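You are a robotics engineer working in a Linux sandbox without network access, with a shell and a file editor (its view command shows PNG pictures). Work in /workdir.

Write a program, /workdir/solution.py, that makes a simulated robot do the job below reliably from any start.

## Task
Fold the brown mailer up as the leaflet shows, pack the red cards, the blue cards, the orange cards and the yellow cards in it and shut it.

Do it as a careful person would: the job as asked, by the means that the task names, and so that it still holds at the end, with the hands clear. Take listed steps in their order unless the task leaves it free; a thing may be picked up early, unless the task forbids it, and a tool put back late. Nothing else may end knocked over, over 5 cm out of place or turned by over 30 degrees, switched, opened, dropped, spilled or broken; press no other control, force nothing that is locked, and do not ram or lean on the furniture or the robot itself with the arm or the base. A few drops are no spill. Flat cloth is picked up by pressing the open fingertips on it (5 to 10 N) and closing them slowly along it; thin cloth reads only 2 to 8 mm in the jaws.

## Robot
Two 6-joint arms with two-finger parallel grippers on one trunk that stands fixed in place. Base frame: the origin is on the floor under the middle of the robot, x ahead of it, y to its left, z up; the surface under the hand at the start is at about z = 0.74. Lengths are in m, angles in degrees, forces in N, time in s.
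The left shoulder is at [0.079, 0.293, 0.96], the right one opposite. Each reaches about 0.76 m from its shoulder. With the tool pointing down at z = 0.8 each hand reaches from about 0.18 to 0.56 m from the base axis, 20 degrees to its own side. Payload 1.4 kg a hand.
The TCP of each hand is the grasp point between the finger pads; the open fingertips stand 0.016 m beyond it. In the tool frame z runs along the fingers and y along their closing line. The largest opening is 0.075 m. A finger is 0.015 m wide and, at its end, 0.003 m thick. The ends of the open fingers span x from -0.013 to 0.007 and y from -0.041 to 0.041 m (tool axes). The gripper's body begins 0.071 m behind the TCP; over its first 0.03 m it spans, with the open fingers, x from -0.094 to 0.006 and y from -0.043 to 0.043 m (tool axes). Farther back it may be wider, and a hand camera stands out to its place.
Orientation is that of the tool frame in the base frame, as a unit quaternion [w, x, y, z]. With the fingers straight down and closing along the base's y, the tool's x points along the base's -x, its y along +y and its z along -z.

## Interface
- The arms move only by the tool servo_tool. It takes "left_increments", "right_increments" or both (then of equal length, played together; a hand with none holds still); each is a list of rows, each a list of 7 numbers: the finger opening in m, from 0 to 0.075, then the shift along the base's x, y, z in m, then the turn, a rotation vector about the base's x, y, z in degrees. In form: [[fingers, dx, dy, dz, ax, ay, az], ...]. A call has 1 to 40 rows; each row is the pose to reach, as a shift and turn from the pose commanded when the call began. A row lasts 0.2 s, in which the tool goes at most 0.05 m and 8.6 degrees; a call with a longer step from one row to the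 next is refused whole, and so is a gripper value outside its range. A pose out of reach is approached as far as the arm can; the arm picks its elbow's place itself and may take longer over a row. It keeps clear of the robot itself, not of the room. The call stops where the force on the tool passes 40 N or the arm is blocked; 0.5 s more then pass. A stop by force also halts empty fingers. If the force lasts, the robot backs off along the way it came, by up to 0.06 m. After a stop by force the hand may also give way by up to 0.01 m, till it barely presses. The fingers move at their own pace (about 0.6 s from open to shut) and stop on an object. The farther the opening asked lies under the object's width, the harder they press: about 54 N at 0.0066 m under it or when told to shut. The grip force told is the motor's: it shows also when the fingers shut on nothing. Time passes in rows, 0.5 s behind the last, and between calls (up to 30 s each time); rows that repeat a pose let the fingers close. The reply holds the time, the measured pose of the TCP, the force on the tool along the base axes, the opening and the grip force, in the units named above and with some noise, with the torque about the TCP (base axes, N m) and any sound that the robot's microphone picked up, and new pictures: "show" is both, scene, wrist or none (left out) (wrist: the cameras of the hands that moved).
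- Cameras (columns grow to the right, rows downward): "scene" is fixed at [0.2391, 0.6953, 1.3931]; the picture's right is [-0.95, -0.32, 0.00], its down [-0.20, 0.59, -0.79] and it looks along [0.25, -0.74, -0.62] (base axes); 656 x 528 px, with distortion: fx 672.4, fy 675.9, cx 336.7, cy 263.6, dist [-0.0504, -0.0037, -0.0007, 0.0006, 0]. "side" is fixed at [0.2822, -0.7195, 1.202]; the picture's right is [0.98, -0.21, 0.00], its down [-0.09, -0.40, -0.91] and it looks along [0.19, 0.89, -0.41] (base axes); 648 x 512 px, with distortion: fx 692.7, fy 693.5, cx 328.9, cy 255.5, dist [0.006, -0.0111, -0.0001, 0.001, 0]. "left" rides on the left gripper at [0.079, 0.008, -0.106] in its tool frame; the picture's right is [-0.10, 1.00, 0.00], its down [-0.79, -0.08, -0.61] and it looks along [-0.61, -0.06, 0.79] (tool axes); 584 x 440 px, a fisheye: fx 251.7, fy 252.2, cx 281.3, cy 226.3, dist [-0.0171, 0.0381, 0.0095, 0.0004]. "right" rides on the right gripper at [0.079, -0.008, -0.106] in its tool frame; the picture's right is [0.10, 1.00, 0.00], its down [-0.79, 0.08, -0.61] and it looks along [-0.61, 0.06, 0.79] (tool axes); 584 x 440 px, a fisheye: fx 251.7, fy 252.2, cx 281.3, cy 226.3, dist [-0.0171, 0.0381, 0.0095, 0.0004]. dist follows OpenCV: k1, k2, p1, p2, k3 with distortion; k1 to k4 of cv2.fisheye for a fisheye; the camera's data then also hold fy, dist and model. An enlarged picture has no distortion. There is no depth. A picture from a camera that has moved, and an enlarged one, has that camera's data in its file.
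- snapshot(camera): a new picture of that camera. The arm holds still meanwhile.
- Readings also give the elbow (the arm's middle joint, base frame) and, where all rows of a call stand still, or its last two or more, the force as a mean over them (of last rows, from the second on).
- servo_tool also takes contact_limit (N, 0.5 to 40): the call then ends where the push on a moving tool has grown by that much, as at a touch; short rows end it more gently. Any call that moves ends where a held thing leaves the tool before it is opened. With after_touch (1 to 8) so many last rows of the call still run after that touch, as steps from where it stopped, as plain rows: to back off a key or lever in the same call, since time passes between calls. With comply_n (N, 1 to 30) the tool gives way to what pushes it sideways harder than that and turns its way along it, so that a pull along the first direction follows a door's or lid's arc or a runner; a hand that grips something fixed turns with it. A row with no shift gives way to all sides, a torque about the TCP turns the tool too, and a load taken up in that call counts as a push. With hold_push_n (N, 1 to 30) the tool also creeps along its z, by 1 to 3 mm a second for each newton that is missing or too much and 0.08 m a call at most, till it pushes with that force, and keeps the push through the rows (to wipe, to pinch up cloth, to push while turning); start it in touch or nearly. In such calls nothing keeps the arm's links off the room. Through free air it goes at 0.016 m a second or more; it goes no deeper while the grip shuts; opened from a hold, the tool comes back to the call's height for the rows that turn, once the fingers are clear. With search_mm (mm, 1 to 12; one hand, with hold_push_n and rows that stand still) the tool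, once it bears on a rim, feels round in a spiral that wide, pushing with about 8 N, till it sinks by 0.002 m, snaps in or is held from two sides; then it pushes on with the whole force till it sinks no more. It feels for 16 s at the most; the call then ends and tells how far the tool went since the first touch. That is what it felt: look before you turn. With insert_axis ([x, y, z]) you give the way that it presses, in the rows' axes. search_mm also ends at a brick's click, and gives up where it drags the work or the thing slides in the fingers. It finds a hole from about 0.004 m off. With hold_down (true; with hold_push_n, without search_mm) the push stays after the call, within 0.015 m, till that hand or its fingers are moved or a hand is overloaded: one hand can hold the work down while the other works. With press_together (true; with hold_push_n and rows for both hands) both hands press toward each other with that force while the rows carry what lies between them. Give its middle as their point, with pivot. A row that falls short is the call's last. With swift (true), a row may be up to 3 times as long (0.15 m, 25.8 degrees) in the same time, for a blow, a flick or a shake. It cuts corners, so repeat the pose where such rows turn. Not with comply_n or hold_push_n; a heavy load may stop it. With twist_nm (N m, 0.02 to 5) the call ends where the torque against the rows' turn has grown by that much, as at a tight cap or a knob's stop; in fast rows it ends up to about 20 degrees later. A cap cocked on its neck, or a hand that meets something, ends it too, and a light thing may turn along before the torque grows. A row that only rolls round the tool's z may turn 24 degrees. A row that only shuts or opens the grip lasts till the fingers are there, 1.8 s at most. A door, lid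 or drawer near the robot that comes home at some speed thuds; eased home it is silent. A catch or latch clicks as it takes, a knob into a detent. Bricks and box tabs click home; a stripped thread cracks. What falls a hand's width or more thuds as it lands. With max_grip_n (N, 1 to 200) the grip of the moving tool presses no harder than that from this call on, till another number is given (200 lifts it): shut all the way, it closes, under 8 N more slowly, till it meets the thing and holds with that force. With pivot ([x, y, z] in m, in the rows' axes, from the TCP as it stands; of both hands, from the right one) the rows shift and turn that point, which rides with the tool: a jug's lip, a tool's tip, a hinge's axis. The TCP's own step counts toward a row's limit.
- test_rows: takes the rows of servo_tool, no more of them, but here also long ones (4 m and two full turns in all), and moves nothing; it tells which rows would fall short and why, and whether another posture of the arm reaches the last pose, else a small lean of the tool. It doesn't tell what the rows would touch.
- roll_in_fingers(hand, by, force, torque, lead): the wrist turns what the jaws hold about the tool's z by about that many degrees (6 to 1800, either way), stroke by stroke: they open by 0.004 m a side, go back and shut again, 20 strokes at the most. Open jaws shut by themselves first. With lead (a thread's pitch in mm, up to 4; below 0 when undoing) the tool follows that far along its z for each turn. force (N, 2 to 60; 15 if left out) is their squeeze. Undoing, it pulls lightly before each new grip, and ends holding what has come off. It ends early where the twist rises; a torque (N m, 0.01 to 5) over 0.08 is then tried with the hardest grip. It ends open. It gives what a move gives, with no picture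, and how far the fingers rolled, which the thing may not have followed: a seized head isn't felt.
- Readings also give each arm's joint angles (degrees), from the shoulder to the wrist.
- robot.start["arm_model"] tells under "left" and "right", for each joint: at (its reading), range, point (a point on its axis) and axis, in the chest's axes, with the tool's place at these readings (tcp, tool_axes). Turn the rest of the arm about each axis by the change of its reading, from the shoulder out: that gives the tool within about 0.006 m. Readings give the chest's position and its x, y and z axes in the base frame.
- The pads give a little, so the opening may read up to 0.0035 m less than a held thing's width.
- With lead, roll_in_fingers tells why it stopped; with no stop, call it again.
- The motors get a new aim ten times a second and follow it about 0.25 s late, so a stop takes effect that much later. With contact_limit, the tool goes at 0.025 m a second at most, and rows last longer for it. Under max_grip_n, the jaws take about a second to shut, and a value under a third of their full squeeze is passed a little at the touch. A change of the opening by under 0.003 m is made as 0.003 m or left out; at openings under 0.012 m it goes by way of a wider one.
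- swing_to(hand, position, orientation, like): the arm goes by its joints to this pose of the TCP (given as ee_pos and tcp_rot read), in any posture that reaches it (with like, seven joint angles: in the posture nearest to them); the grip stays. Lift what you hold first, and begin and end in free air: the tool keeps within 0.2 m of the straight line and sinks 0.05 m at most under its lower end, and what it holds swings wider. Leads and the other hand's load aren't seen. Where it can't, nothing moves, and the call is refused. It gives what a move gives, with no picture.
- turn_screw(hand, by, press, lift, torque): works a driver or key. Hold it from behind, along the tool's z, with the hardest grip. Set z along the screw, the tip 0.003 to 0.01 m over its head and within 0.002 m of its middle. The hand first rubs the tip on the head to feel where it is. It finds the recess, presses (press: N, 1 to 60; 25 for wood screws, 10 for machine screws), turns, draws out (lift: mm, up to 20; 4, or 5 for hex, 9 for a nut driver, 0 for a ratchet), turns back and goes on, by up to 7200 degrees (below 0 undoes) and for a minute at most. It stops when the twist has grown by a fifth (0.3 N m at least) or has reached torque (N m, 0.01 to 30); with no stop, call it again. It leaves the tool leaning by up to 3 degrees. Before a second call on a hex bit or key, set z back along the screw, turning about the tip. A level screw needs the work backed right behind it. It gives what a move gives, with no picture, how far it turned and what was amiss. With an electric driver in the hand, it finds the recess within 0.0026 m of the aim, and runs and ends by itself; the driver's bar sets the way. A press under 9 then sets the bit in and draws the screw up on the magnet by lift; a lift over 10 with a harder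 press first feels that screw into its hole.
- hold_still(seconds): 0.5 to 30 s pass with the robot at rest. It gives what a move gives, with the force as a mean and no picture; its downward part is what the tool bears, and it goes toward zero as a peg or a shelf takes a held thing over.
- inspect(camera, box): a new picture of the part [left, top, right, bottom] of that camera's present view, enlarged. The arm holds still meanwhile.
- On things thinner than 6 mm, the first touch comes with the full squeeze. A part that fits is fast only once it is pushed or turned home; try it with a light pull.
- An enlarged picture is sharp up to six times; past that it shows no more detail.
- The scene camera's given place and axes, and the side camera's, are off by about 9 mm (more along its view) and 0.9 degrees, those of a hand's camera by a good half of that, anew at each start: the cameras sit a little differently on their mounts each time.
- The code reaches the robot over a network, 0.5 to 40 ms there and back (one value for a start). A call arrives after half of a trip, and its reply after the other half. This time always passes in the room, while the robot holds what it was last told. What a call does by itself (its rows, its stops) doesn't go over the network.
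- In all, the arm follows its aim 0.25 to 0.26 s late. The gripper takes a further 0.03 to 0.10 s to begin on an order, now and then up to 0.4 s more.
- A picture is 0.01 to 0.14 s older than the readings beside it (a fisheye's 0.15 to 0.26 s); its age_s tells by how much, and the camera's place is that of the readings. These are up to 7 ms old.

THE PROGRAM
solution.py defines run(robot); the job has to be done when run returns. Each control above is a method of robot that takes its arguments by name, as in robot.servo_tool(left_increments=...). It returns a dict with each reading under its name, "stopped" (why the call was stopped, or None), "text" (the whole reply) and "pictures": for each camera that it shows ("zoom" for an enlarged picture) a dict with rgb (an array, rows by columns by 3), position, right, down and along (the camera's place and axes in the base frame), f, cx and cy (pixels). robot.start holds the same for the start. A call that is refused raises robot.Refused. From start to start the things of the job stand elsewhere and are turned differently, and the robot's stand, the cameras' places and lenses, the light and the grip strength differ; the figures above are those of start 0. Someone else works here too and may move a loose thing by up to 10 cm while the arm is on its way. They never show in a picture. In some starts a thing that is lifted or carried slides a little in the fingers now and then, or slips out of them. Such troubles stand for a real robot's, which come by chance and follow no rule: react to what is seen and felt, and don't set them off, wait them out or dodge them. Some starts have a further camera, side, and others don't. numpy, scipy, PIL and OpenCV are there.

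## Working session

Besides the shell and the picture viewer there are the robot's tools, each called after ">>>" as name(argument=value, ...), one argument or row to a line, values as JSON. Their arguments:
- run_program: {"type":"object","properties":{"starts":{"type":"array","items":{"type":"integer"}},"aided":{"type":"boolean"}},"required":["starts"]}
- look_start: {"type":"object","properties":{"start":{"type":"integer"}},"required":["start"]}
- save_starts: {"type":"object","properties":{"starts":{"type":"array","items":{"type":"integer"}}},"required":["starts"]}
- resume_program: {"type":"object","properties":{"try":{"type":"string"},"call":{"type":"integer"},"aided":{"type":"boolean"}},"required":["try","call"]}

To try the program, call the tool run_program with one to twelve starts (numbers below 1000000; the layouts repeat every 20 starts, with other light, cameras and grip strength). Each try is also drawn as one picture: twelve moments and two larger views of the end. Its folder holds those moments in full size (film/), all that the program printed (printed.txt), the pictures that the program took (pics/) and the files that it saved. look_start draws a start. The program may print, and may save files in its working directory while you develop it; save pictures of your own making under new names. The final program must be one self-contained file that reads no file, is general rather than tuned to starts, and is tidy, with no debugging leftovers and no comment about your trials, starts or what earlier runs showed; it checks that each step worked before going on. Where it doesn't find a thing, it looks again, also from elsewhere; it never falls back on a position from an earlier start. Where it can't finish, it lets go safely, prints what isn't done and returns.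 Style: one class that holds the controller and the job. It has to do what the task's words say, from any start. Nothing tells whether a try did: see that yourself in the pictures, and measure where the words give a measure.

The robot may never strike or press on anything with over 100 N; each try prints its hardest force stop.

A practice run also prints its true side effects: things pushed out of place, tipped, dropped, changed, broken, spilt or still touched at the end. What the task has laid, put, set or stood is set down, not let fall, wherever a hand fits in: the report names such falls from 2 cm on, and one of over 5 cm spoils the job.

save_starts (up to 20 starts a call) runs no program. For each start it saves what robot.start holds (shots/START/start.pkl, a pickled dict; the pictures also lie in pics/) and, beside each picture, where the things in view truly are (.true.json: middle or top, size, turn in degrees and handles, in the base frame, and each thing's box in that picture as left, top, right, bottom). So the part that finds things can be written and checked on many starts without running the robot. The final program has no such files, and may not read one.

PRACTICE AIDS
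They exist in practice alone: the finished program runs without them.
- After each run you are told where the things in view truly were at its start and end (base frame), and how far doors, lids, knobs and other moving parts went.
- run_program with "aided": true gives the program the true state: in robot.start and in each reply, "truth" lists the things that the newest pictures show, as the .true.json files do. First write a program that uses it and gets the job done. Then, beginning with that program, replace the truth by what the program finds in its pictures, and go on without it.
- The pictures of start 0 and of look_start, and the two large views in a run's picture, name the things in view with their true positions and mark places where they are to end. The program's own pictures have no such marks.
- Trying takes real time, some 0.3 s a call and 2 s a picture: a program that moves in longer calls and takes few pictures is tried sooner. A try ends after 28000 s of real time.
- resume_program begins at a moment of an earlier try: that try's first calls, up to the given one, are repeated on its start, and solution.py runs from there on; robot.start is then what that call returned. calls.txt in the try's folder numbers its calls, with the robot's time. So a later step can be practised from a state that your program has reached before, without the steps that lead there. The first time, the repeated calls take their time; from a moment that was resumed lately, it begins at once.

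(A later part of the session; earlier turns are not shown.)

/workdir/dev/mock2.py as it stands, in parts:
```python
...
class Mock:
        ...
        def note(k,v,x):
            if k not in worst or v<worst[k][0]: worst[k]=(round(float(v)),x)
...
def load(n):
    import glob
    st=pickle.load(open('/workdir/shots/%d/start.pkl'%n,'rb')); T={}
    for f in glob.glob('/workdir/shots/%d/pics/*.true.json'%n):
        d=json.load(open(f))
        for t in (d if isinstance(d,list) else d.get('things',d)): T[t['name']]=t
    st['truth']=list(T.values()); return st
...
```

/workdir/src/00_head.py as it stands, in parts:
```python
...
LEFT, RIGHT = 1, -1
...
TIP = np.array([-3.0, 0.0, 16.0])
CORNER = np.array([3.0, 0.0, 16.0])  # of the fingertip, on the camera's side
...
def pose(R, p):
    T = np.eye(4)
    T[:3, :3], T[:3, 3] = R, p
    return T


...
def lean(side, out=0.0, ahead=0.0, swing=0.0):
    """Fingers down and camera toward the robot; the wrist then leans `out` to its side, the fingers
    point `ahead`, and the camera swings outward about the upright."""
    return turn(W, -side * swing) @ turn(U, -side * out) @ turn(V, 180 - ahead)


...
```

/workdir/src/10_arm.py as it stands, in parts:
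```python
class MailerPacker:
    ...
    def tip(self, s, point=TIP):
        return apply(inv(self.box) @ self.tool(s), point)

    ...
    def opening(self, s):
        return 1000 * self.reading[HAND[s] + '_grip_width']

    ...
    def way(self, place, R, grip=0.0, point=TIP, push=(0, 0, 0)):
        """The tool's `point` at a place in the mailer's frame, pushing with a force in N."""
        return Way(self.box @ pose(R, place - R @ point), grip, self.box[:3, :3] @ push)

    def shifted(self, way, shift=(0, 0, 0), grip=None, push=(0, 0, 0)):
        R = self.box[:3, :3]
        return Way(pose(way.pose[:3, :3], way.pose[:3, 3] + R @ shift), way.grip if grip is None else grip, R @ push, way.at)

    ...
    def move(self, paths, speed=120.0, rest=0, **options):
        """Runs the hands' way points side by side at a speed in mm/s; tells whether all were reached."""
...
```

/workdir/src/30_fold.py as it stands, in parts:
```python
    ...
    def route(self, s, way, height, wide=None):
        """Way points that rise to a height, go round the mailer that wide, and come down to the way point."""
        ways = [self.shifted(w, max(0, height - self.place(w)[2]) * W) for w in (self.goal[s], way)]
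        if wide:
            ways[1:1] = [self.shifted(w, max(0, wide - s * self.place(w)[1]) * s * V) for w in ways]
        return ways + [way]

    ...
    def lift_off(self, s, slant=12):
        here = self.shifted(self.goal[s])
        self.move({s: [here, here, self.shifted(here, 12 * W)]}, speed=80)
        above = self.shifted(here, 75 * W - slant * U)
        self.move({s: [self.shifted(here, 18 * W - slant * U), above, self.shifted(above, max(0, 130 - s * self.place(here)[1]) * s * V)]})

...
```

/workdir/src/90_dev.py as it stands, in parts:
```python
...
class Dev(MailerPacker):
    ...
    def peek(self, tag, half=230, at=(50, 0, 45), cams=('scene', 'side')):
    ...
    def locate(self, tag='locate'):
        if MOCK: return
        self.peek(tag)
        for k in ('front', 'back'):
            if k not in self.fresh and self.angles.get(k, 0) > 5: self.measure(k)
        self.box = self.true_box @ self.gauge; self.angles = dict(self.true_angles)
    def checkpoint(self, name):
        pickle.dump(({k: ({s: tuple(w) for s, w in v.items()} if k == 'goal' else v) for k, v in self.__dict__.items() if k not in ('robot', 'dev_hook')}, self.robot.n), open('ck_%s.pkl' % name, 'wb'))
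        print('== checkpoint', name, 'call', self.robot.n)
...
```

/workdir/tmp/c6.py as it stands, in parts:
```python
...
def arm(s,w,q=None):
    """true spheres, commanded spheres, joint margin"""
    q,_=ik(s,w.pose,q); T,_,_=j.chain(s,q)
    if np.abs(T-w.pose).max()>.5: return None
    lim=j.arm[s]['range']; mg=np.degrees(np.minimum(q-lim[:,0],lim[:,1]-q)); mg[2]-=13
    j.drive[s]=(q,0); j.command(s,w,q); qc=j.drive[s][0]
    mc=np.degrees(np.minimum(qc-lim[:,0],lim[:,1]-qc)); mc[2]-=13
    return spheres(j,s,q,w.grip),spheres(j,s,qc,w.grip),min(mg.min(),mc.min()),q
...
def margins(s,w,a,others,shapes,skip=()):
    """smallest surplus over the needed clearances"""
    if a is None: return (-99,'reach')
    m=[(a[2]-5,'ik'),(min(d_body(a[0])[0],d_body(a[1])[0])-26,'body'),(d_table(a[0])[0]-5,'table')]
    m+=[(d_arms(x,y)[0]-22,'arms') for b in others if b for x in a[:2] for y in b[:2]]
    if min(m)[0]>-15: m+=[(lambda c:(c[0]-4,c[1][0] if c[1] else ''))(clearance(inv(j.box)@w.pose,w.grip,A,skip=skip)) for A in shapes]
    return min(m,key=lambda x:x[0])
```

```bash
cd /workdir && cat src/90_dev.py; cat b.sh; cat src/cfg.json; cat dev/mock2.py
```

```text
import pickle, json, time, os
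np.set_printoptions(precision=1, suppress=True, linewidth=170)
MOCK = False
CFG = json.load(open('/workdir/src/cfg.json'))
NAMES = {'front wall': 'front', 'back wall': 'back', 'lid': 'lid', 'tuck flap': 'flap', 'lid flap': 'flap', 'flap': 'flap'}
for _s in HAND:
    for _a, _b in (('back ear', 'back ear'), ('front ear', 'front ear'), ('outer wall', 'outer'), ('wall top', 'top'), ('inner wall', 'inner'), ('lid wing', 'wing')):
        NAMES[HAND[_s] + ' ' + _a] = (_b, _s)
def short(n): return n if isinstance(n, str) else ''.join(w[0] for w in n[0].split()) + 'LR'[n[1] < 0]
class Proxy:
    def __init__(s, robot): s._r = robot; s.n = 0; s.start = robot.start; s.Refused = robot.Refused
    def __getattr__(s, name):
        f = getattr(s._r, name)
        def g(**kw):
            s.n += 1; r = f(**kw)
            odd = [l for l in r['text'].split('\n') if name == 'servo_tool' and not l.startswith(('t:', 'left_', 'right_', 'chest', 'left joints allow', 'right joints allow', 'stops so far'))]
            if odd: print('NOTE', s.n, [o[:230] for o in odd])
            if name == 'hold_still' and hasattr(s, 'job'): s.job.reading = r
            return r
        return g
class Dev(MailerPacker):
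    def dev_hook(self, *a): pass
    def note(self, *a): print(*[np.round(x, 1) if isinstance(x, (float, np.ndarray)) else x for x in a])
    def zoom(self, cam, half=190, at=(30, 0, 45)):
        p = self.first['pictures'][cam]
        C = pose(np.stack([p['right'], p['down'], p['along']], 1), 1000 * np.array(p['position']))
        P = apply(inv(C) @ self.box, at); u = P[:2] / P[2] * p['f'] + [p['cx'], p['cy']]; r = half * p['f'] / P[2]; h, w = p['rgb'].shape[:2]
        out = self.robot.inspect(camera=cam, box=[int(max(0, u[0] - r)), int(max(0, u[1] - r * .8)), int(min(w, u[0] + r)), int(min(h, u[1] + r * .8))])
        if not MOCK: cv2.imwrite('z%d.jpg' % self.robot.n, out['pictures']['zoom']['rgb'][..., ::-1])
        return out
    def peek(self, tag, half=230, at=(50, 0, 45), cams=('scene', 'side')):
        if MOCK: return
        A, seen = {}, {}
        for cam in cams:
            if cam not in self.first['pictures']: continue
            for t in self.zoom(cam, half, at).get('truth') or []:
                seen[t['name']] = t
                if 'now' in t: A[NAMES.get(t['name'][13:], t['name'])] = t['now']
        self.fresh = A; self.true_angles = {**getattr(self, 'true_angles', {}), **A}; self.seen = {**getattr(self, 'seen', {}), **seen}
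        m = seen.get('brown mailer'); where = ''
        if m:
            self.true_box = self.box_of(seen); D = inv(self.box) @ self.true_box @ self.gauge
            where = 'off %s %.1f tilt %s' % (D[:3, 3], np.degrees(rotvec(D[:3, :3])[2]), m['tilt'])
        print('#%d t%.0f %s:' % (self.robot.n, self.reading['t'], tag), ' '.join('%s %.0f' % (short(k), v) for k, v in sorted(A.items(), key=lambda kv: short(kv[0])) if abs(v) > 0.7), where)
    def measure(self, name, quiet=False):
        if MOCK: return self.angles.get(name, 45)
        c = apply(panel_poses({**self.true_angles, **self.angles})[name], [*PANELS[name].outline.mean(0), 0])
        for cam in ('side', 'scene'):
            if cam not in self.first['pictures']: continue
            A = {NAMES.get(t['name'][13:], t['name']): t['now'] for t in self.zoom(cam, 70, c).get('truth') or [] if 'now' in t}
            self.true_angles.update(A)
            if name in A:
                if not quiet: print('   ', short(name), A[name], end=' ')
                return A[name]
        print('    (%s unseen)' % short(name), end=' '); self.true_angles[name] = self.angles.get(name, 0)
        return self.true_angles[name]
    def box_of(self, seen):
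        m = seen['brown mailer']; P, Q = [[0, 0]], [m['centre'][:2]]
        for n, t in seen.items():
            k = NAMES.get(n[13:])
            if k and 'pivot' in t:
                pn = PANELS[k]; T = panel_poses(self.true_angles)[pn.parent]
                if pn.parent == 'base' or (pn.parent in ('back', ) and abs(self.true_angles.get('back', 0)) < 1 and k == 'lid') or k[0] == 'top': P.append(apply(T, pn.point)[:2]); Q.append(t['pivot'][:2])
        P, Q = np.array(P, float), 1000 * np.array(Q); yaw = np.radians(m['yaw'] + 90)
        if len(P) > 2:
            p, q = P - P.mean(0), Q - Q.mean(0); y2 = np.arctan2((p[:, 0] * q[:, 1] - p[:, 1] * q[:, 0]).sum(), (p * q).sum()); yaw += np.clip(y2 - yaw, -0.009, 0.009)
        R = rot(yaw * W); return pose(R, [*(Q.mean(0) - R[:2, :2] @ P.mean(0)), 741.5])
    def locate(self, tag='locate'):
        if MOCK: return
        self.peek(tag)
        for k in ('front', 'back'):
            if k not in self.fresh and self.angles.get(k, 0) > 5: self.measure(k)
        self.box = self.true_box @ self.gauge; self.angles = dict(self.true_angles)
    def checkpoint(self, name):
        pickle.dump(({k: ({s: tuple(w) for s, w in v.items()} if k == 'goal' else v) for k, v in self.__dict__.items() if k not in ('robot', 'dev_hook')}, self.robot.n), open('ck_%s.pkl' % name, 'wb'))
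        print('== checkpoint', name, 'call', self.robot.n)
def run(robot):
    robot = Proxy(robot)
    if CFG.get('resume'):
        job = Dev.__new__(Dev); d, robot.n = pickle.load(open('/workdir/runs/%s/ck_%s.pkl' % tuple(CFG['resume']), 'rb')); job.__dict__.update(d); job.robot = robot; job.reading = robot.start; job.goal = {s: Way(*w) for s, w in job.goal.items()}
        if not hasattr(job, 'drive'): job.drive = {s: (job.joints(s), 0) for s in HAND}
    else:
        job = Dev(robot); job.first = robot.start; job.true_angles = {}
        if CFG.get('cal'):
            K = pickle.load(open('/workdir/dev/cal.pkl', 'rb'))[CFG['cal']]
            job.trim = {s: K[HAND[s]][:12] for s in HAND}; job.box = K['M'].copy(); job.box[:3, 3] *= 1000
            job.goal = {s: job.goal[s]._replace(pose=job.tool(s)) for s in HAND}
            job.gauge = inv(job.box_of({t['name']: t for t in robot.start['truth']})) @ job.box
        else:
            job.box = job.box_of({t['name']: t for t in robot.start['truth']}); job.gauge = np.eye(4)
    env = dict(globals(), j=job); robot.job = job
    for i, step in enumerate(CFG['steps']):
        if step.startswith('@'): job.checkpoint(step[1:])
        else: exec(step, env)
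#!/bin/bash
# usage: b.sh 'json cfg'
cd /workdir/src && echo "$1" > cfg.json && cat [0-8]*.py 90_dev.py > ../solution.py && python3 -m py_compile ../solution.py
{"resume":["044_start14","wings"],"before":["j.box=pose(np.eye(3),[294,10,741.5]);j.angles.update({\"flap\":104,(\"wing\",1):100,(\"wing\",-1):100})"],"steps":["j.crease_back_wall(LEFT,pose(np.eye(3),[395,10,741.5]))","j.locate()","@back","j.crease_front_wall(LEFT)","j.locate()","@front","j.lift_side(LEFT)","j.lift_side(RIGHT)","j.locate()","@inner"]}
"""usage: mock2.py start[,start..] [-v] ; dry-runs solution.py (dev build) without physics"""
import sys,io,contextlib,os,pickle,json
G={'__name__':'sol'}; exec(compile(open('/workdir/solution.py').read(),'solution.py','exec'),G); globals().update({k:v for k,v in G.items() if k!='__name__'})
G['DRIVE_GIVE'][:]=0; G['MOCK']=True
SP=np.array([(0,.09,0,-.118,.018),(0,.04,0,-.125,.007),(0,-.044,0,-.105,.028),(0,-.044,0,-.135,.028),(0,-.003,.038,-.085,.01),(0,-.003,-.038,-.085,.01),(0,-.078,.035,-.088,.01),(0,-.078,-.035,-.088,.01),(0,-.088,0,-.066,.01),(0,-.002,.02,-.06,.009),(0,-.002,-.02,-.06,.009),(0,-.003,0,.008,.007),(0,-.01,0,-.02,.013),(0,-.03,0,-.05,.02),(0,-.085,0,-.11,.013),
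 (1,0,0,-.03,.028),(2,.04,0,-.07,.028),(2,.07,0,-.07,.03),(2,.04,0,-.03,.028),(2,0,0,0,.036),(3,0,0,-.06,.03),(3,0,0,-.12,.03),(3,0,0,-.18,.03)])*[1,1000,1000,1000,1000]
def frame(z,x):
    z=unit(z); x=np.asarray(x,float); x=unit(x-z*(x@z)); return np.stack([x,np.cross(z,x),z],1)
def spheres(k,s,q,g=0):
    T,P,Ax=k.chain(s,q)
    if s<0: Ax=Ax*np.array([1,1,1,1,-1,-1])[:,None]
    F=[T,pose(frame(-Ax[5],-Ax[4]),P[5]),pose(frame(np.cross(Ax[4],Ax[3]),Ax[4]),P[3]),pose(frame(P[3]-P[2],Ax[3]),P[3])]
    return np.array([apply(F[int(p[0])],p[1:4]+np.array([0,(np.sign(p[2]) if i in (9,10) else 0)*g/2,0])) for i,p in enumerate(SP)])
def d_body(c):
    dx=c[:,0]-157; dz=np.maximum(790-c[:,2],c[:,2]-852); d=np.hypot(np.maximum(dx,0),np.maximum(dz,0))+np.minimum(np.maximum(dx,dz),0)-SP[:,4]; return d.min(),int(d.argmin())
def d_arms(a,b):
    d=np.linalg.norm(a[:,None]-b,axis=-1)-SP[:,4,None]-SP[:,4]; return d.min(),tuple(map(int,np.unravel_index(d.argmin(),d.shape)))
def d_table(c):
    d=c[:,2]-SP[:,4]-740; d[11:13]=1000; return d.min(),int(d.argmin())
import functools
@functools.lru_cache(200)
def hand_points(g):
    """points with radii, tool frame"""
    F=finger_points(g).reshape(4,-1,7,3)[:,::3].reshape(-1,3)
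    B=np.array([(x,y,z) for x in np.linspace(-94,6,9) for y in np.linspace(-41,41,8) for z in (-64,-74,-84) if abs(y)>40 or x in(-94,6) or z==-64])
    R=np.array([(x,k*(g/2+23),-60) for x in np.linspace(-92,3,8) for k in (1,-1)])
    P=np.vstack([F,B,R]); P=np.c_[P,np.zeros(len(P))]
    return np.vstack([P,SP[[0,2,3,14],1:],[(x,0,-124,6) for x in range(0,90,10)],[(-44,0,z,30) for z in (-160,-185)]])
def poly_dist(outline,Q):
    a=outline; d=np.roll(outline,-1,0)-a; t=np.clip(((Q[:,None,:2]-a)*d).sum(-1)/((d*d).sum(-1)+1e-9),0,1)
    e=np.linalg.norm(Q[:,None,:2]-a-t[...,None]*d,axis=-1).min(1); e[inside(outline,Q)]=0
    return np.hypot(e,Q[:,2])-1.5
def clearance(T,g,angles,skip=(),tipfree=0):
    H=hand_points(round(g)); H=H[H[:,2]<16-tipfree+.01]; P=apply(T,H[:,:3]); best=(99,None)
    for n,X in panel_poses(angles).items():
        if n is None or n in skip or abs(X[2,2]-1)<1e-3 and abs(X[2,3])<1: continue
        Q=apply(inv(X),P); near=np.abs(Q[:,2])-H[:,3]<best[0]
        if not near.any(): continue
        d=poly_dist(PANELS[n].outline,Q[near])-H[near,3]; i=d.argmin()
        if d[i]<best[0]: best=(d[i],(n,tuple(H[near][i,:3].round().astype(int).tolist())))
    return best
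def d_panels(job,T,g): return clearance(inv(job.box)@T,g,job.angles)
class Mock:
    class Refused(Exception): pass
    def __init__(m,start,tag=''):
        m.start=start; m.k=MailerPacker(m); m.q={s:m.k.joints(s) for s in HAND}; m.T={s:m.k.read_pose(s) for s in HAND}; m.g={s:start[HAND[s]+'_grip_width'] for s in HAND}; m.t=0; m.n=0; m.tag=tag; m.bad=[]; m.held={}
    def reply(m):
        r=dict(stopped=None,text='t: 0',t=round(m.t,1),pictures=dict(m.start['pictures'],zoom=m.start['pictures']['scene']),truth=[])
        for s,h in HAND.items():
            T=m.T[s] if s not in m.held else m.held[s]; q=Rotation.from_matrix(T[:3,:3]).as_quat(); r[h+'_ee_pos']=(T[:3,3]/1000).tolist(); r[h+'_tcp_rot']=[q[3],*q[:3]]; r[h+'_wrist_force']=[0,0,0]; r[h+'_grip_width']=.066 if abs(m.g[s]-.02)<1e-6 else m.g[s]; r[h+'_finger_force']=0
            r[h+'_joint angles']=list(np.insert(np.degrees(m.q[s]),2,0))
        return r
    def servo_tool(m,**kw):
        m.n+=1; R={s:kw[h+'_increments'] for s,h in HAND.items() if h+'_increments' in kw}; T0=dict(m.T); worst={}
        def note(k,v,x):
            if k not in worst or v<worst[k][0]: worst[k]=(round(float(v)),x)
        f=sys._getframe()
        while f and f.f_code.co_name!='move': f=f.f_back
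        job,speed=(f.f_locals['self'],f.f_locals['speed']) if f else (None,0)
        pushing={s:any(np.abs(w.push).max()>0 for w in f.f_locals['paths'][s]) for s in R} if f else {}
        for s in R:
            m.held.pop(s,None)
            if f and np.abs(job.goal[s].push).max()>0: m.held[s]=job.goal[s].pose
        N=len(next(iter(R.values())))
        for i in range(N):
            m.t+=0.2
            for s,rows in R.items():
                r=rows[i]; m.g[s]=r[0]; m.T[s]=pose(rot(np.radians(r[4:]))@T0[s][:3,:3],T0[s][:3,3]+1000*np.array(r[1:4])); m.q[s],ok=m.k.solve(s,m.T[s],m.q[s]); lim=m.k.arm[s]['range']; mg=np.degrees(np.minimum(m.q[s]-lim[:,0],lim[:,1]-m.q[s]))
                mg[2]-=13
                if not ok or mg.min()<5: note('ik '+HAND[s],mg.min() if ok else -99,('%d/%d'%(i,N),'j%d'%(mg.argmin()+1)))
            c={s:spheres(m.k,s,m.q[s],1000*m.g[s]) for s in HAND}
            for s in R:
                for n,f in (('body',d_body),('table',d_table)):
                    d,j=f(c[s])
                    if d<(28 if n=='body' else -999 if pushing.get(s) else 5): note(n+' '+HAND[s],d,('%d/%d'%(i,N),j))
            for s in R:
                if speed>=100 and not pushing[s]:
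                    d,j=d_panels(job,m.T[s],1000*m.g[s])
                    if d<4: note('card '+HAND[s],d,('%d/%d'%(i,N),j))
            d,j=d_arms(c[1],c[-1])
            for s,Th in m.held.items():
                if s not in R:
                    d2,j2=d_arms(spheres(m.k,s,m.k.solve(s,Th,m.q[s])[0],1000*m.g[s]),c[-s])
                    if d2<d: d,j=d2,j2+('held',)
            if d<22: note('arms',d,('%d/%d'%(i,N),j))
        m.t+=0.5
        if worst:
            f=sys._getframe(); where=[]
            while f:
                if f.f_code.co_filename=='solution.py' and f.f_code.co_name not in('g','play','move','run'): where.append('%s:%d'%(f.f_code.co_name,f.f_lineno))
                f=f.f_back
            m.bad.append(worst); print('!!',m.tag,'call',m.n,where[::-1],worst,file=sys.stderr)
        return m.reply()
    def other(m,**kw): m.n+=1; return m.reply()
    snapshot=inspect=hold_still=test_rows=other
def load(n):
    import glob
    st=pickle.load(open('/workdir/shots/%d/start.pkl'%n,'rb')); T={}
    for f in glob.glob('/workdir/shots/%d/pics/*.true.json'%n):
        d=json.load(open(f))
        for t in (d if isinstance(d,list) else d.get('things',d)): T[t['name']]=t
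    st['truth']=list(T.values()); return st
if __name__=='__main__':
    os.chdir('/workdir/tmp'); G['CFG'].pop('resume',None); G['CFG'].pop('cal',None); G['CFG']['steps']=G['CFG'].get('before',[])+G['CFG']['steps']
    for n in (range(20) if sys.argv[1]=='all' else map(int,sys.argv[1].split(','))):
        m=Mock(load(n),n)
        with contextlib.redirect_stdout(io.StringIO()) as o: G['run'](m)
        if '-v' in sys.argv: print(o.getvalue())
    print('dry run done: %d calls %.0f s'%(m.n,m.t))
```

```bash
cd /workdir && ls runs | tail -15; ls runs/053_start14 | head -50; cat tmp/pk.py; cat tmp/before.txt; cat tmp/c6.py; cat tmp/c7.py; ls start0/pics
```

```text
039_start14
040_start14
041_start14
042_start14
043_start14
044_start14
045_start14
046_start14
047_start14
048_start14
049_start14
050_start14
051_start14
052_start14
053_start14
calls.txt
ck_back.pkl
ck_front.pkl
ck_inner.pkl
film
film.png
pics
printed.txt
solution.py
z100.jpg
z102.jpg
z104.jpg
z106.jpg
z107.jpg
z111.jpg
z112.jpg
z116.jpg
z117.jpg
z118.jpg
z119.jpg
z127.jpg
z128.jpg
z133.jpg
z134.jpg
z139.jpg
z140.jpg
z141.jpg
z142.jpg
z159.jpg
z160.jpg
z161.jpg
z162.jpg
z163.jpg
z164.jpg
z88.jpg
z89.jpg
z92.jpg
z94.jpg
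z96.jpg
z98.jpg
"""pk.py run cols scale call... : montage of the zooms taken at these call numbers"""
import sys,glob; sys.path.insert(0,'/workdir/tmp'); from mont import mont
run=glob.glob('/workdir/runs/%s*'%sys.argv[1])[0]
C=list(map(int,sys.argv[4:])); mont([run+'/z%d.jpg'%c for c in C],int(sys.argv[2]),'/workdir/tmp/m1.png',float(sys.argv[3]),C)
j.box=pose(np.eye(3),[395,10,741.5]);j.angles.update({"flap":104,("wing",1):90,("wing",-1):104,"back":80,"lid":-72,"front":86,("back ear",1):-13,("back ear",-1):-13,("front ear",1):-10,("front ear",-1):-10,("inner",1):9,("inner",-1):9,("top",1):0,("top",-1):0});j.park(1,-1)
j.angles.update({(e,s):87 for e in ("back ear","front ear") for s in HAND})
import sys; sys.argv=sys.argv[:1]
exec(open('/workdir/tmp/c3.py').read())
def arm(s,w,q=None):
    """true spheres, commanded spheres, joint margin"""
    q,_=ik(s,w.pose,q); T,_,_=j.chain(s,q)
    if np.abs(T-w.pose).max()>.5: return None
    lim=j.arm[s]['range']; mg=np.degrees(np.minimum(q-lim[:,0],lim[:,1]-q)); mg[2]-=13
    j.drive[s]=(q,0); j.command(s,w,q); qc=j.drive[s][0]
    mc=np.degrees(np.minimum(qc-lim[:,0],lim[:,1]-qc)); mc[2]-=13
    return spheres(j,s,q,w.grip),spheres(j,s,qc,w.grip),min(mg.min(),mc.min()),q
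def hold(spot,R,force,span=0): return j.way([*spot,HALF],R,span,CORNER,-force*W)
def margins(s,w,a,others,shapes,skip=()):
    """smallest surplus over the needed clearances"""
    if a is None: return (-99,'reach')
    m=[(a[2]-5,'ik'),(min(d_body(a[0])[0],d_body(a[1])[0])-26,'body'),(d_table(a[0])[0]-5,'table')]
    m+=[(d_arms(x,y)[0]-22,'arms') for b in others if b for x in a[:2] for y in b[:2]]
    if min(m)[0]>-15: m+=[(lambda c:(c[0]-4,c[1][0] if c[1] else ''))(clearance(inv(j.box)@w.pose,w.grip,A,skip=skip)) for A in shapes]
    return min(m,key=lambda x:x[0])
exec(open('/workdir/tmp/c6.py').read())
s=LEFT
for bx in (322,):
    j.box=pose(np.eye(3),[bx,10,741.5]); P=[];S=[]
    for a,b in ((137,14),(160,24)):
        A={'back':a,'lid':b-a,'flap':104,('wing',1):90,('wing',-1):104,('back ear',1):(137-a)*3,('back ear',-1):(137-a)*3}; lid=panel_poses(A)['lid']
        w=j.way(apply(lid,(148,82,19.5)),lid[:3,:3]@lean(s,0,0),0,np.zeros(3),6*(cos(a)*W-sin(a)*U)); r=arm(s,w); P.append(r); S.append(A)
        print(a,margins(s,w,r,[],[A],[('wing',1),'lid']))
    res=[]
    for v,out,ah,sw in itertools.product((-20,-35,-50),(-24,-12,0,12,24),(10,22,34),(0,30,60,90)):
        w=j.way(apply(lid,(131,v,HALF)),lean(-s,out,ah,sw),0,CORNER,-20*W); mm=margins(-s,w,arm(-s,w),P,S[-1:],('lid','back')); res.append((round(mm[0]),str(mm[1]),v,out,ah,sw))
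    res.sort(reverse=True); print(bx,res[:14])
000_left.json
000_left.png
000_right.json
000_right.png
000_scene.json
000_scene.png
000_side.json
000_side.png
```

View /workdir/start0/pics/000_scene.png

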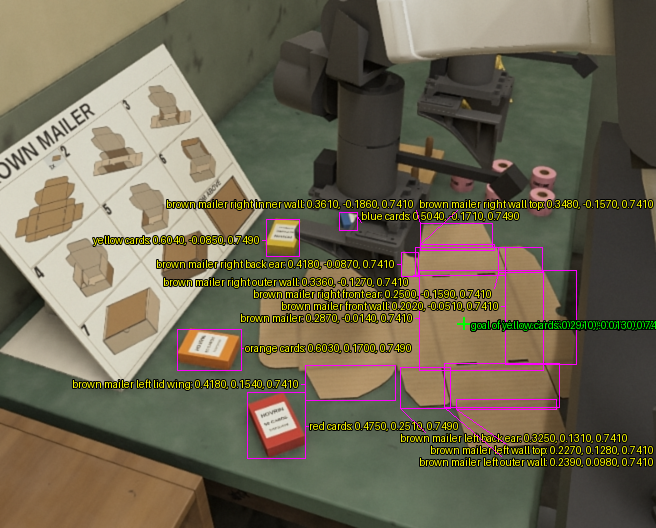

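```bash
cd /workdir && cat runs/053_start14/printed.txt | cut -c1-220 | head -50; python3 tmp/pk.py 053 3 0.6 88 89 98 106 116 163
```

```text
wing grip 2.2
140.4
#89 t279 z: back 137 beL -5 beR -5 front 1 lid -125 wL 90 off [-1.   0.7  0. ] 0.7 tilt 0
6 149.2
#92 t284 press: back 145 beL -18 beR -18 flap 104 lid -133 wL 90 wR 128 off [-7.1  2.1  0. ] 0.8 tilt 0
9 152.2
#94 t286 press: back 148 beL -27 beR -27 flap 104 lid -138 wL 90 wR 128 off [-7.1  2.1  0. ] 0.8 tilt 0
12 154.5
#96 t287 press: back 151 beL -37 beR -37 flap 104 lid -140 wL 89 wR 128 off [-7.1  2.1  0. ] 0.8 tilt 0
15 154.7
#98 t289 press: back 151 beL -40 beR -40 flap 104 lid -140 wL 90 wR 128 off [-7.1  2.1  0. ] 0.8 tilt 0
18 154.8
#100 t290 press: back 151 beL -41 beR -41 flap 104 lid -140 wL 90 wR 128 off [-7.   2.2  0. ] 0.7 tilt 0
21 154.9
#102 t291 press: back 151 beL -41 beR -41 flap 104 lid -140 wL 90 wR 129 off [-7.   1.7  0. ] 0.7 tilt 0
24 154.9
#104 t293 press: back 151 beL -42 beR -42 flap 104 lid -140 wL 90 wR 129 off [-7.   1.7  0. ] 0.7 tilt 0
#107 t323 dwelt: back 152 beL -44 beR -44 flap 104 lid -140 wL 90 wR 130 off [-7.   1.7  0. ] 0.7 tilt 0
#112 t331 back: back 88 beL -24 flap 104 lid -76 wL 90 off [-7.   1.2  0. ] 0.5 tilt 0
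#117 t336 back wall: back 81 beL -24 flap 104 lid -75 wL 89 off [-14.1  -2.3   0. ] 0.4 tilt 0
#119 t336 locate: back 81 beL -24 flap 104 lid -75 wL 89 off [-14.1  -2.3   0. ] 0.4 tilt 0
== checkpoint back call 119
pinch 62.5 54.3 28.0
#128 t353 pinched: back 81 front 14 off [-0.2  0.   0. ] -0.0 tilt 0
#134 t367 pressed: back 81 beL -24 beR -24 feL -25 feR -25 front 146 lid -76 off [ 0.8 -0.4  0. ] -0.1 tilt 0
#140 t405 front wall: back 81 beR -24 feL -13 feR -13 front 88 wR 104 off [ 1.2 -0.1  0. ] 0.0 tilt 0
#142 t405 locate: back 81 beR -24 feL -13 feR -13 front 88 wR 104 off [ 1.2 -0.1  0. ] 0.0 tilt 0
== checkpoint front call 142
pinch 66.0 56.8 31.9
pinch 62.9 56.3 32.4
#160 t442 locate: beR -24 feL -13 feR -13 iL 12 iR 13 off [-0.2 -1.4  0. ] 0.1 tilt 0
    (front unseen)     (back unseen) == checkpoint inner call 164
```

View /workdir/tmp/m1.png

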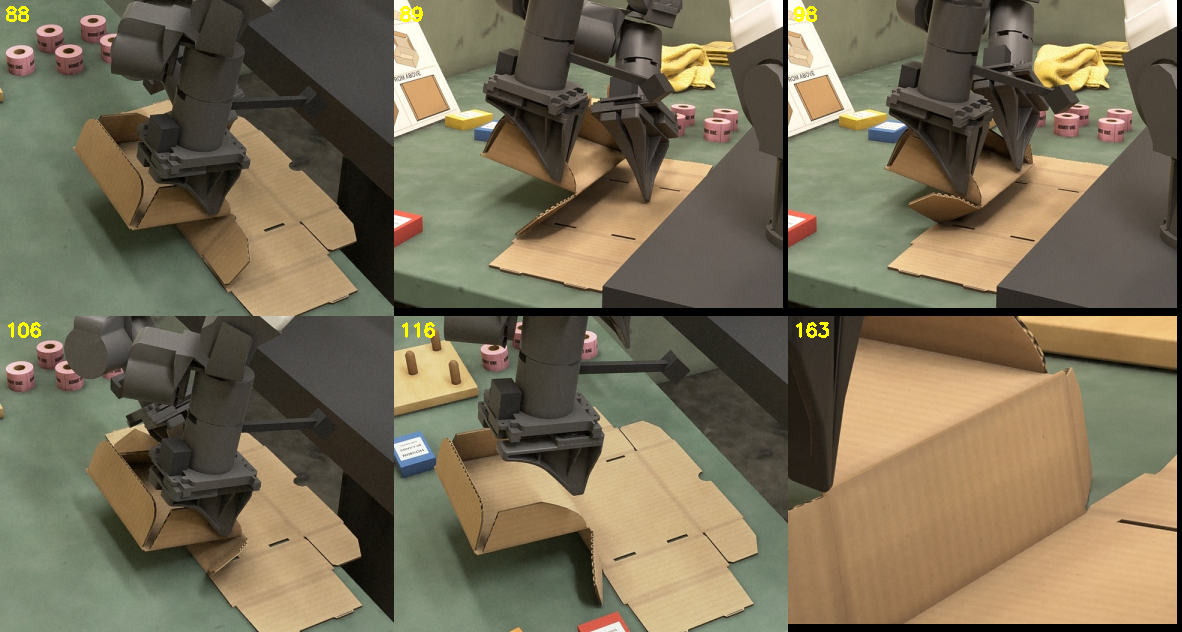

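```bash
cd /workdir && for r in 049 050 051 052; do echo == $r; cat runs/${r}_start14/printed.txt | cut -c1-200; done; ls runs/052_start14 | tr '\n' ' '
```

```text
== 049
#209 t716 raised: back 79 beL 84 beR 89 feL 88 feR 90 front 87 iR 21 oR 88 tR 7 off [ 0.  -0.1  0. ] -0.1 tilt 0
#212 t718 over: back 79 beL 84 beR 89 feL 88 feR 90 front 87 iR 57 oR 86 tR 59 off [ 0.  -0.1  0. ] -0.1 tilt 0
NOTE 213 ['stopped in row 7 (right hand): the held thing left the tool; the commanded pose is now the measured one']
#215 t721 down: back 80 beL 84 beR 89 feL 88 feR 90 front 87 iR 100 oR 89 tR 52 off [0.  1.2 0. ] -0.0 tilt 0
#218 t722 down: back 82 beL 84 beR 90 feL 88 feR 90 front 87 iR 116 oR 90 tR 57 off [ 3.1 -1.8  0. ] 0.5 tilt 0
pinched 8.6 []
#221 t724 home: back 82 beL 84 beR 90 feL 88 feR 90 front 87 iR 121 oR 90 tR 59 off [ 3.1 -1.4  0. ] 0.5 tilt 0
#226 t730 side: back 79 beL 84 feL 88 feR 89 front 87 iL 8 iR 65 tR 30 off [-7.1 -9.2  0. ] -3.2 tilt 0
#228 t730 locate: back 79 beL 84 feL 88 feR 89 front 87 iL 8 iR 65 tR 30 off [-7.1 -9.2  0. ] -3.2 tilt 0
== checkpoint rolled call 228
== 050
#209 t716 raised: back 79 beL 84 beR 90 feL 88 feR 90 front 87 iR 18 oR 90 tR 6 off [ 0. -0.  0.] -0.1 tilt 0
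#212 t719 over: back 79 beL 84 beR 96 feL 88 feR 115 front 86 iR 13 oR 91 tR 50 off [ 0.  -0.1  0. ] -0.1 tilt 0
#215 t721 down: back 79 beL 84 beR 105 feL 88 feR 135 front 85 iR 10 oR 93 tR 68 off [ 0.  -0.1  0. ] -0.1 tilt 0
#218 t722 down: back 80 beL 84 beR 105 feL 88 feR 134 front 85 iR 20 oR 93 tR 67 off [ 0.  -0.1  0. ] -0.0 tilt 0
pinched 0.0 []
#221 t725 home: back 80 beL 84 beR 106 feL 88 feR 131 front 85 iR 20 oR 93 tR 70 off [0.  0.1 0. ] -0.0 tilt 0
== checkpoint home call 221
#226 t731 side: back 79 beL 84 beR 86 feL 88 feR 90 front 85 iR 13 tR 40 off [ 0.1 -6.1  0. ] 0.0 tilt 0
#228 t731 locate: back 79 beL 84 beR 86 feL 88 feR 90 front 85 iR 13 tR 40 off [ 0.1 -6.1  0. ] 0.0 tilt 0
== checkpoint rolled call 228
== 051
#209 t716 raised: back 79 beL 84 beR 89 feL 88 feR 90 front 87 iR 21 oR 88 tR 8 off [0. 0. 0.] -0.1 tilt 0
[ -2.8 -66.8  86.7] [  2.8   5.7 -10.5]
#212 t717 over: back 79 beL 84 beR 92 feL 88 feR 100 front 87 iR 28 oR 91 tR 22 off [ 0. -0.  0.] -0.1 tilt 0
[ -4.9 -58.3  75.8] [  8.4  11.4 -26.7]
#215 t720 over: back 79 beL 84 beR 111 feL 88 feR 150 front 85 iR 10 oR 94 tR 70 off [ 0. -0.  0.] -0.1 tilt 0
[ 46.7 -50.7  64.8] [  3.6   5.7 -20.1]
#218 t722 down: back 80 beL 84 beR 111 feL 88 front 85 iR 14 oR 93 tR 70 wR 103 off [0. 0. 0.] -0.0 tilt 0
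#221 t723 down: back 80 beL 84 beR 111 feL 88 front 85 iR 15 oR 93 tR 71 wR 103 off [ 0.  -0.1  0. ] -0.0 tilt 0
pinched 0.0 []
#224 t725 home: back 81 beL 84 beR 112 feL 88 front 85 iR 14 oR 93 tR 73 wR 103 off [0.  0.1 0. ] -0.0 tilt 0
== checkpoint home call 224
#229 t731 side: back 79 beL 84 beR 86 feL 88 feR 90 front 85 iR 13 tR 41 off [-0.3 -6.2  0. ] -0.1 tilt 0
#231 t731 locate: back 79 beL 84 beR 86 feL 88 feR 90 front 85 iR 13 tR 41 off [-0.3 -6.2  0. ] -0.1 tilt 0
== checkpoint rolled call 231
== 052
[  1.7 -86.2  89.2] [ 0.2  1.6 -1.1]
#209 t715 raised: back 79 beL 84 beR 90 feL 88 feR 90 front 87 iR 18 oR 90 tR 6 off [ 0.  -0.1  0. ] -0.1 tilt 0
[ -1.3 -76.5  81.5] [-0.5  2.4 -5.7]
#212 t716 over: back 79 beL 84 beR 91 feL 88 feR 90 front 87 iR 30 oR 90 tR 17 off [ 0.  -0.1  0. ] -0.1 tilt 0
[ -2.2 -73.5  61.4] [-0.2  0.8 -8.7]
#215 t718 over: back 79 beL 84 beR 90 feL 88 feR 90 front 87 iR 33 oR 85 tR 67 off [ 0.  -0.1  0. ] -0.1 tilt 0
[ -2.4 -70.4  51.8] [-1.1 -1.1 -7.4]
#218 t719 over: back 80 beL 84 beR 94 feL 88 feR 90 front 87 iR 64 oR 90 tR 61 off [ 0.  -0.1  0. ] -0.1 tilt 0
[-10.3 -67.7  29.9] [-0.5 -0.2 -4.7]
#221 t722 down: back 81 beL 84 beR 89 feL 88 feR 90 front 87 iR 96 oR 89 tR 57 off [0. 0. 0.] -0.1 tilt 0
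[ -7.9 -66.8   9.9] [ 0.7  1.2 -2.8]
#224 t724 down: back 82 beL 84 beR 89 feL 88 feR 90 front 87 iR 107 oR 89 tR 56 off [ 0.  -0.1  0. ] -0.1 tilt 0
NOTE 225 ['stopped in row 4 (right hand): the held thing left the tool; the commanded pose is now the measured one']
#228 t727 down: back 83 beL 84 beR 90 feL 88 feR 90 front 87 iR 119 oR 90 tR 60 off [-1.  -0.7  0. ] 0.5 tilt 0
pinched 8.6 []
#231 t729 home: back 83 beL 84 beR 90 feL 88 feR 90 front 87 iR 119 oR 90 tR 60 off [-1.2 -1.6  0. ] 0.7 tilt 0
== checkpoint home call 231
#236 t736 side: back 79 beL 84 beR 86 feL 88 feR 89 front 87 iR 68 tR 33 off [-2.2 -7.1  0. ] -3.6 tilt 0
#238 t736 locate: back 79 beL 84 beR 86 feL 88 feR 89 front 87 iR 68 tR 33 off [-2.2 -7.1  0. ] -3.6 tilt 0
== checkpoint rolled call 238
calls.txt ck_home.pkl ck_rolled.pkl film film.png pics printed.txt solution.py z208.jpg z209.jpg z211.jpg z212.jpg z214.jpg z215.jpg z217.jpg z218.jpg z220.jpg z221.jpg z223.jpg z224.jpg z227.jpg z228.jpg z230.jpg z231.jpg z235.jpg z236.jpg z237.jpg z238.jpg 
```

```bash
cd /workdir && cat tmp/c3.py | head -30; cat > tmp/c8.py <<'EOF'
exec(open('/workdir/tmp/c6.py').read())
j.box=pose(np.eye(3),[395,10,741.5])
A={'back':83,'lid':-75,'flap':104,('wing',1):90,('wing',-1):104,'front':87,('back ear',1):86,('back ear',-1):90,('front ear',1):88,('front ear',-1):90,('outer',-1):90,('top',-1):60,('inner',-1):120,('inner',1):9}
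s=RIGHT
for u0,ah0 in ((-5,24),(-25,24)):
    w=j.way((u0,s*85,12),lean(s,0,ah0),10,TIP-s*V*5); r=arm(s,w); print(u0,margins(s,w,r,[],[A],[('outer',s),('top',s),('inner',s),('back ear',s),('front ear',s)]))
    res=[]
    for u,out,ah,sw in itertools.product((35,50),(35,45,55,65),(-10,0,10,22,34),(-30,0,30,60)):
        w=j.way((u,s*88,62),lean(-s,out,ah,sw),0,CORNER,-20*W); mm=margins(-s,w,arm(-s,w),[r],[A],[('outer',s),('top',s),('inner',s),('back ear',s),('front ear',s)]); res.append((round(mm[0]),str(mm[1]),u,out,ah,sw))
    res.sort(reverse=True); print(res[:10])
EOF
python3 tmp/c8.py
```

```text
exec(open('/workdir/dev/mock2.py').read().split("if __name__")[0])
import itertools
m=Mock(load(14)); j=m.k; j.box=pose(np.eye(3),[395,10,741.5])
def ik(s,T,q=None):
    if q is None:
        q=j.joints(s); T0=j.tool(s)
        for t in np.linspace(0,1,7)[1:-1]: q,_=j.solve(s,blend(T0,T,t),q)
    q,ok=j.solve(s,T,q); lim=j.arm[s]['range']
    return q,(np.degrees(np.minimum(q-lim[:,0],lim[:,1]-q)).min() if ok else -99)
def score(s,w,A,skip,q=None):
    c,what=clearance(inv(j.box)@w.pose,w.grip,A,skip=skip)
    if c<0: return c,what,None
    q,mg=ik(s,w.pose,q); sp=spheres(j,s,q,w.grip)
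    return min((c,what),(mg*1.5-6,'ik'),(d_table(sp)[0],'table'),(d_body(sp)[0]-22,'body'),key=lambda x:x[0])+(q,)
if __name__=='sol' or True:
  if len(sys.argv)>1:
    s=LEFT; kind=sys.argv[1]; k=1 if kind=='back' else -1; name=(kind+' ear',s)
    A={('wing',1):88,('wing',-1):88,'front':86,'back':86}
    for e in (0,45,90,115,135,150):
        res=[]
        for out,ah,sw in itertools.product((-15,0,15,30,45,55),(-15,0,15,30,45),(0,30,60,90)):
            R=lean(s,out,ah,sw); B={**A,name:e}
            w=j.against(B,name,(k*(64+22),s*(90+46)),R)
            c,what,_=score(s,w,B,(name,))
            tipd=-(apply(inv(panel_poses(B)[name]),j.place(w))[2])
            res.append((round(min(c,25)),-round(tipd),out,ah,sw))
        res=[r for r in res if r[1]>-16]; res.sort(reverse=True); print(e,res[:12])
-5 (np.float64(26.2352016704268), 'front')
[(-1, 'back', 35, 65, 34, 30), (-3, 'back', 35, 65, 22, 30), (-3, "('wing', -1)", 50, 55, 0, 0), (-4, 'lid', 35, 55, -10, 0), (-4, 'flap', 50, 55, 34, 60), (-4, 'back', 50, 65, 0, 0), (-4, 'arms', 35, 65, 22, 0), (-4, "('wing', -1)", 50, 55, 22, 30), (-4, "('wing', -1)", 35, 55, 10, 30), (-5, 'lid', 50, 65, 22, 30)]
-25 (np.float64(8.35349049386022), 'front')
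[(5, 'arms', 35, 55, 22, 30), (2, 'lid', 35, 55, 0, 0), (1, 'arms', 50, 45, 10, 0), (1, "('wing', -1)", 50, 55, 34, 30), (1, "('wing', -1)", 50, 55, 10, 0), (1, "('wing', -1)", 50, 35, 34, 60), (-1, 'back', 35, 65, 34, 30), (-1, 'arms', 50, 65, 22, 0), (-1, 'arms', 35, 45, 0, 0), (-2, 'arms', 50, 35, 10, 0)]
```

```bash
cd /workdir && cat > src/x1.txt <<'EOF'
s=RIGHT
j.angles.update({('outer',s):90,('top',s):60,('inner',s):120})
def pin(u,g): return j.way((u,s*85,14),lean(s,0,24),g,TIP-s*V*g/2)
j.move({s:pin(-5,14)},speed=100,rest=3,max_grip_n=200)
j.move({s:pin(-25,14)},speed=40,rest=1)
j.move({s:pin(-25,0)},speed=100,rest=6,max_grip_n=8)
j.locate('repinched'); j.note(j.opening(s))
j.lift_off(LEFT,0)
R=lean(LEFT,55,22,30)
top=j.way((35,s*87,62),R,0,CORNER)
j.move({LEFT:j.route(LEFT,j.shifted(top,12*W+10*V),85)+[j.shifted(top,4*W)]},speed=80)
j.peek('above',half=130,at=(0,-60,50))
for f in (4,8,12,16,21,26):
    j.move({LEFT:j.shifted(top,push=-f*W)},speed=40,rest=3)
    j.note(f,j.tip(LEFT,CORNER),j.load(LEFT),j.opening(s),j.heard)
    j.peek('press',half=130,at=(0,-60,50),cams=('side',))
    if j.heard: break
j.checkpoint('pressed')
EOF
./b.sh '{"resume":["052_start14","home"],"before":["exec(open(\"/workdir/tmp/before.txt\").read())","j.hold_base(LEFT)"],"steps":["exec(open(\"/workdir/src/x1.txt\").read())"]}' && python3 dev/mock2.py 14
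```

```text
dry run done: 15 calls 32 s!! 14 call 4 [] {'card right': (-1, ('7/12', (('front ear', -1), (4, 15, -14))))}
!! 14 call 6 [] {'card right': (-1, ('6/7', (('front ear', -1), (-14, -7, -11))))}
!! 14 call 7 ['lift_off:338'] {'arms': (22, ('4/5', (8, 6)))}
!! 14 call 8 ['lift_off:340'] {'arms': (3, ('3/9', (8, 17)))}
!! 14 call 10 [] {'arms': (22, ('0/5', (5, 6)))}
```

```bash
cd /workdir && python3 - <<'EOF'
s=open('src/x1.txt').read()
s=s.replace("j.lift_off(LEFT,0)","h=j.shifted(j.goal[LEFT]); j.move({LEFT:[h,h,j.shifted(h,12*W+8*V),j.shifted(h,75*W+30*V),j.shifted(h,80*W+100*V)]},speed=70)")
open('src/x1.txt','w').write(s)
EOF
python3 dev/mock2.py 14
```

```text
dry run done: 14 calls 32 s!! 14 call 4 [] {'card right': (-1, ('7/12', (('front ear', -1), (4, 15, -14))))}
!! 14 call 6 [] {'card right': (-1, ('6/7', (('front ear', -1), (-14, -7, -11))))}
!! 14 call 9 [] {'arms': (22, ('0/5', (5, 6)))}
```

>>> resume_program(
  try="052_start14",
  call=231,
  aided=true,
)

```text
start 14: the program ran to its end; ended at 747 s after 21 calls; force stops 0; side effects: mailer right side is still touched; mailer right inner is still touched; mailer back is still touched; mailer lid is still touched; picture: runs/054_start14/film.png
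truly, at the start (base frame, m): brown mailer middle [0.387, -0.012, 0.741], turned -91.0 degrees; red cards middle [0.493, 0.213, 0.749], turned 0.0 degrees; brown mailer inside top [0.391, -0.012, 0.743], turned -91.0 degrees; blue cards middle [0.595, -0.2, 0.749], turned 2.0 degrees; orange cards middle [0.585, 0.191, 0.749], turned 10.0 degrees; yellow cards middle [0.673, -0.243, 0.749], turned -17.0 degrees; pink ticket roll middle [0.288, -0.433, 0.755], turned -65.0 degrees; pink ticket roll middle [0.36, -0.432, 0.755], turned -15.0 degrees; pink ticket roll middle [0.422, -0.388, 0.755], turned 10.0 degrees; pink ticket roll middle [0.284, -0.36, 0.755], turned -90.0 degrees; pink ticket roll middle [0.356, -0.358, 0.755], turned -40.0 degrees; peg stand middle [0.547, -0.39, 0.767], turned -90.0 degrees; brown mailer right inner wall middle [0.384, -0.198, 0.741], turned to 0.0 degrees (shut 90.0, open 0.0); brown mailer left inner wall middle [0.391, 0.175, 0.741], turned to 0.0 degrees (shut 90.0, open 0.0); brown mailer right wall top middle [0.385, -0.167, 0.741], turned to 0.0 degrees (shut 90.0, open 0.0); brown mailer left wall top middle [0.39, 0.143, 0.741], turned to 0.0 degrees (shut 90.0, open 0.0)
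truly, at the end (base frame, m): brown mailer middle [0.383, 0.001, 0.746], turned -93.0 degrees; red cards middle [0.493, 0.213, 0.749], turned 0.0 degrees; brown mailer inside top [0.387, 0.001, 0.747], turned -93.0 degrees; blue cards middle [0.595, -0.2, 0.749], turned 2.0 degrees; orange cards middle [0.585, 0.191, 0.749], turned 10.0 degrees; yellow cards middle [0.673, -0.243, 0.749], turned -17.0 degrees; brown mailer right outer wall middle [0.38, -0.092, 0.775], turned to 90.4 degrees (shut 90.0, open 0.0); brown mailer right inner wall middle [0.38, -0.086, 0.779], turned to 118.9 degrees (shut 90.0, open 0.0); brown mailer right front ear middle [0.343, -0.087, 0.778], turned to 90.0 degrees (shut 90.0, open 0.0); brown mailer right wall top middle [0.382, -0.089, 0.806], turned to 60.7 degrees (shut 90.0, open 0.0); brown mailer right back ear middle [0.419, -0.091, 0.774], turned to 90.0 degrees (shut 90.0, open 0.0); brown mailer back wall middle [0.452, -0.003, 0.77], turned to 82.7 degrees (shut 90.0, open 0.0); brown mailer front wall middle [0.319, 0.005, 0.78], turned to 86.9 degrees (shut 90.0, open 0.0); brown mailer lid middle [0.52, -0.006, 0.793], turned to -83.8 degrees (shut 90.0, open 0.0); brown mailer right lid wing middle [0.519, -0.083, 0.813], turned to 103.3 degrees (shut 90.0, open 0.0); brown mailer left back ear middle [0.429, 0.092, 0.774], turned to 84.3 degrees (shut 90.0, open 0.0)
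truly, parts that move: brown mailer right inner wall turns from 90 (shut) to 0 (open) degrees: 0 at the start, 0 to 119.7 on the way, 118.9 at the end; brown mailer left inner wall turns from 90 (shut) to 0 (open) degrees: 0 at the start, 0 to 8.3 on the way, 8.3 at the end; brown mailer right wall top turns from 90 (shut) to 0 (open) degrees: 0 at the start, 0 to 67.2 on the way, 60.7 at the end; brown mailer left wall top turns from 90 (shut) to 0 (open) degrees: 0 at the start, 0 to 0.5 on the way, 0.5 at the end; brown mailer left front ear turns from 90 (shut) to 0 (open) degrees: 88.4 at the start, 88.2 to 88.4 on the way, 88.2 at the end; brown mailer front wall turns from 90 (shut) to 0 (open) degrees: 86.9 at the start, 86.9 to 86.9 on the way, 86.9 at the end; brown mailer left back ear turns from 90 (shut) to 0 (open) degrees: 84.5 at the start, 84.3 to 84.5 on the way, 84.3 at the end; brown mailer right front ear turns from 90 (shut) to 0 (open) degrees: 89.6 at the start, 89.6 to 90.2 on the way, 90 at the end
#236 t734 repinched: back 83 beL 84 beR 90 feL 88 feR 90 front 87 iR 120 oL 1 oR 90 tR 60 off [-16.9  -3.3   0. ] -0.7 tilt 1
9.0
NOTE 237 ['left hand out of reach, approached as far as the arm can: row 3 (row 3: the arm would meet the other arm; short by 0.033 m and 6.0 degrees)']
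NOTE 238 ['left hand out of reach, approached as far as the arm can: row 1 (row 1: the arm would meet the other arm; short by 0.012 m and 0.0 degrees)']
#240 t736 above: back 83 beL 84 beR 90 feL 88 feR 90 front 87 iR 119 lid -74 oR 90 tR 60 off [-0.1  0.1  0. ] 0.1 tilt 1
NOTE 241 ['left hand out of reach, approached as far as the arm can: row 1 (row 1: the arm would meet the other arm; short by 0.005 m and 4.0 degrees)']
4 [40.8  2.3 30.2] [-0.3  0.4  1.1] 9.0 []
#242 t737 press: back 83 beL 84 beR 90 feL 88 feR 90 front 87 iR 119 lid -74 oR 90 tR 60 off [-0.1  0.1  0. ] 0.1 tilt 1
NOTE 243 ['left hand out of reach, approached as far as the arm can: row 1 (row 1: the arm would meet the other arm; short by 0.005 m and 5.0 degrees)']
8 [40.8  2.3 30.2] [-0.3  0.4  1.1] 9.0 []
#244 t738 press: back 83 beL 84 beR 90 feL 88 feR 90 front 87 iR 119 lid -74 oR 90 tR 60 off [-0.1  0.1  0. ] 0.1 tilt 1
12 [ 19.2 -64.8  28.6] [ 1.2 -3.9 -9.2] 9.5 []
#246 t742 press: back 83 beL 84 beR 90 feR 90 front 87 iR 119 lid -84 oR 90 tR 61 wR 103 off [ 4.3 -0.4  0. ] -1.4 tilt 3
16 [ 19.4 -64.4  26.8] [  0.9  -3.4 -13.2] 9.5 []
#248 t744 press: back 83 beL 84 beR 90 feR 90 front 87 iR 119 lid -84 oR 90 tR 61 wR 103 off [ 4.3 -0.6  0. ] -1.4 tilt 3
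21 [ 19.5 -63.7  24.1] [  0.6  -2.8 -18. ] 9.5 []
#250 t745 press: back 83 beL 84 beR 90 feR 90 front 87 iR 119 lid -84 oR 90 tR 61 wR 103 off [ 4.7 -0.6  0. ] -1.4 tilt 4
26 [ 18.5 -60.8  19.2] [  0.4  -2.7 -22.9] 9.5 []
#252 t747 press: back 83 beL 84 beR 90 feR 90 front 87 iR 119 lid -84 oR 90 tR 61 wR 103 off [ 5.3 -0.6  0. ] -1.3 tilt 4
== checkpoint pressed call 252
```

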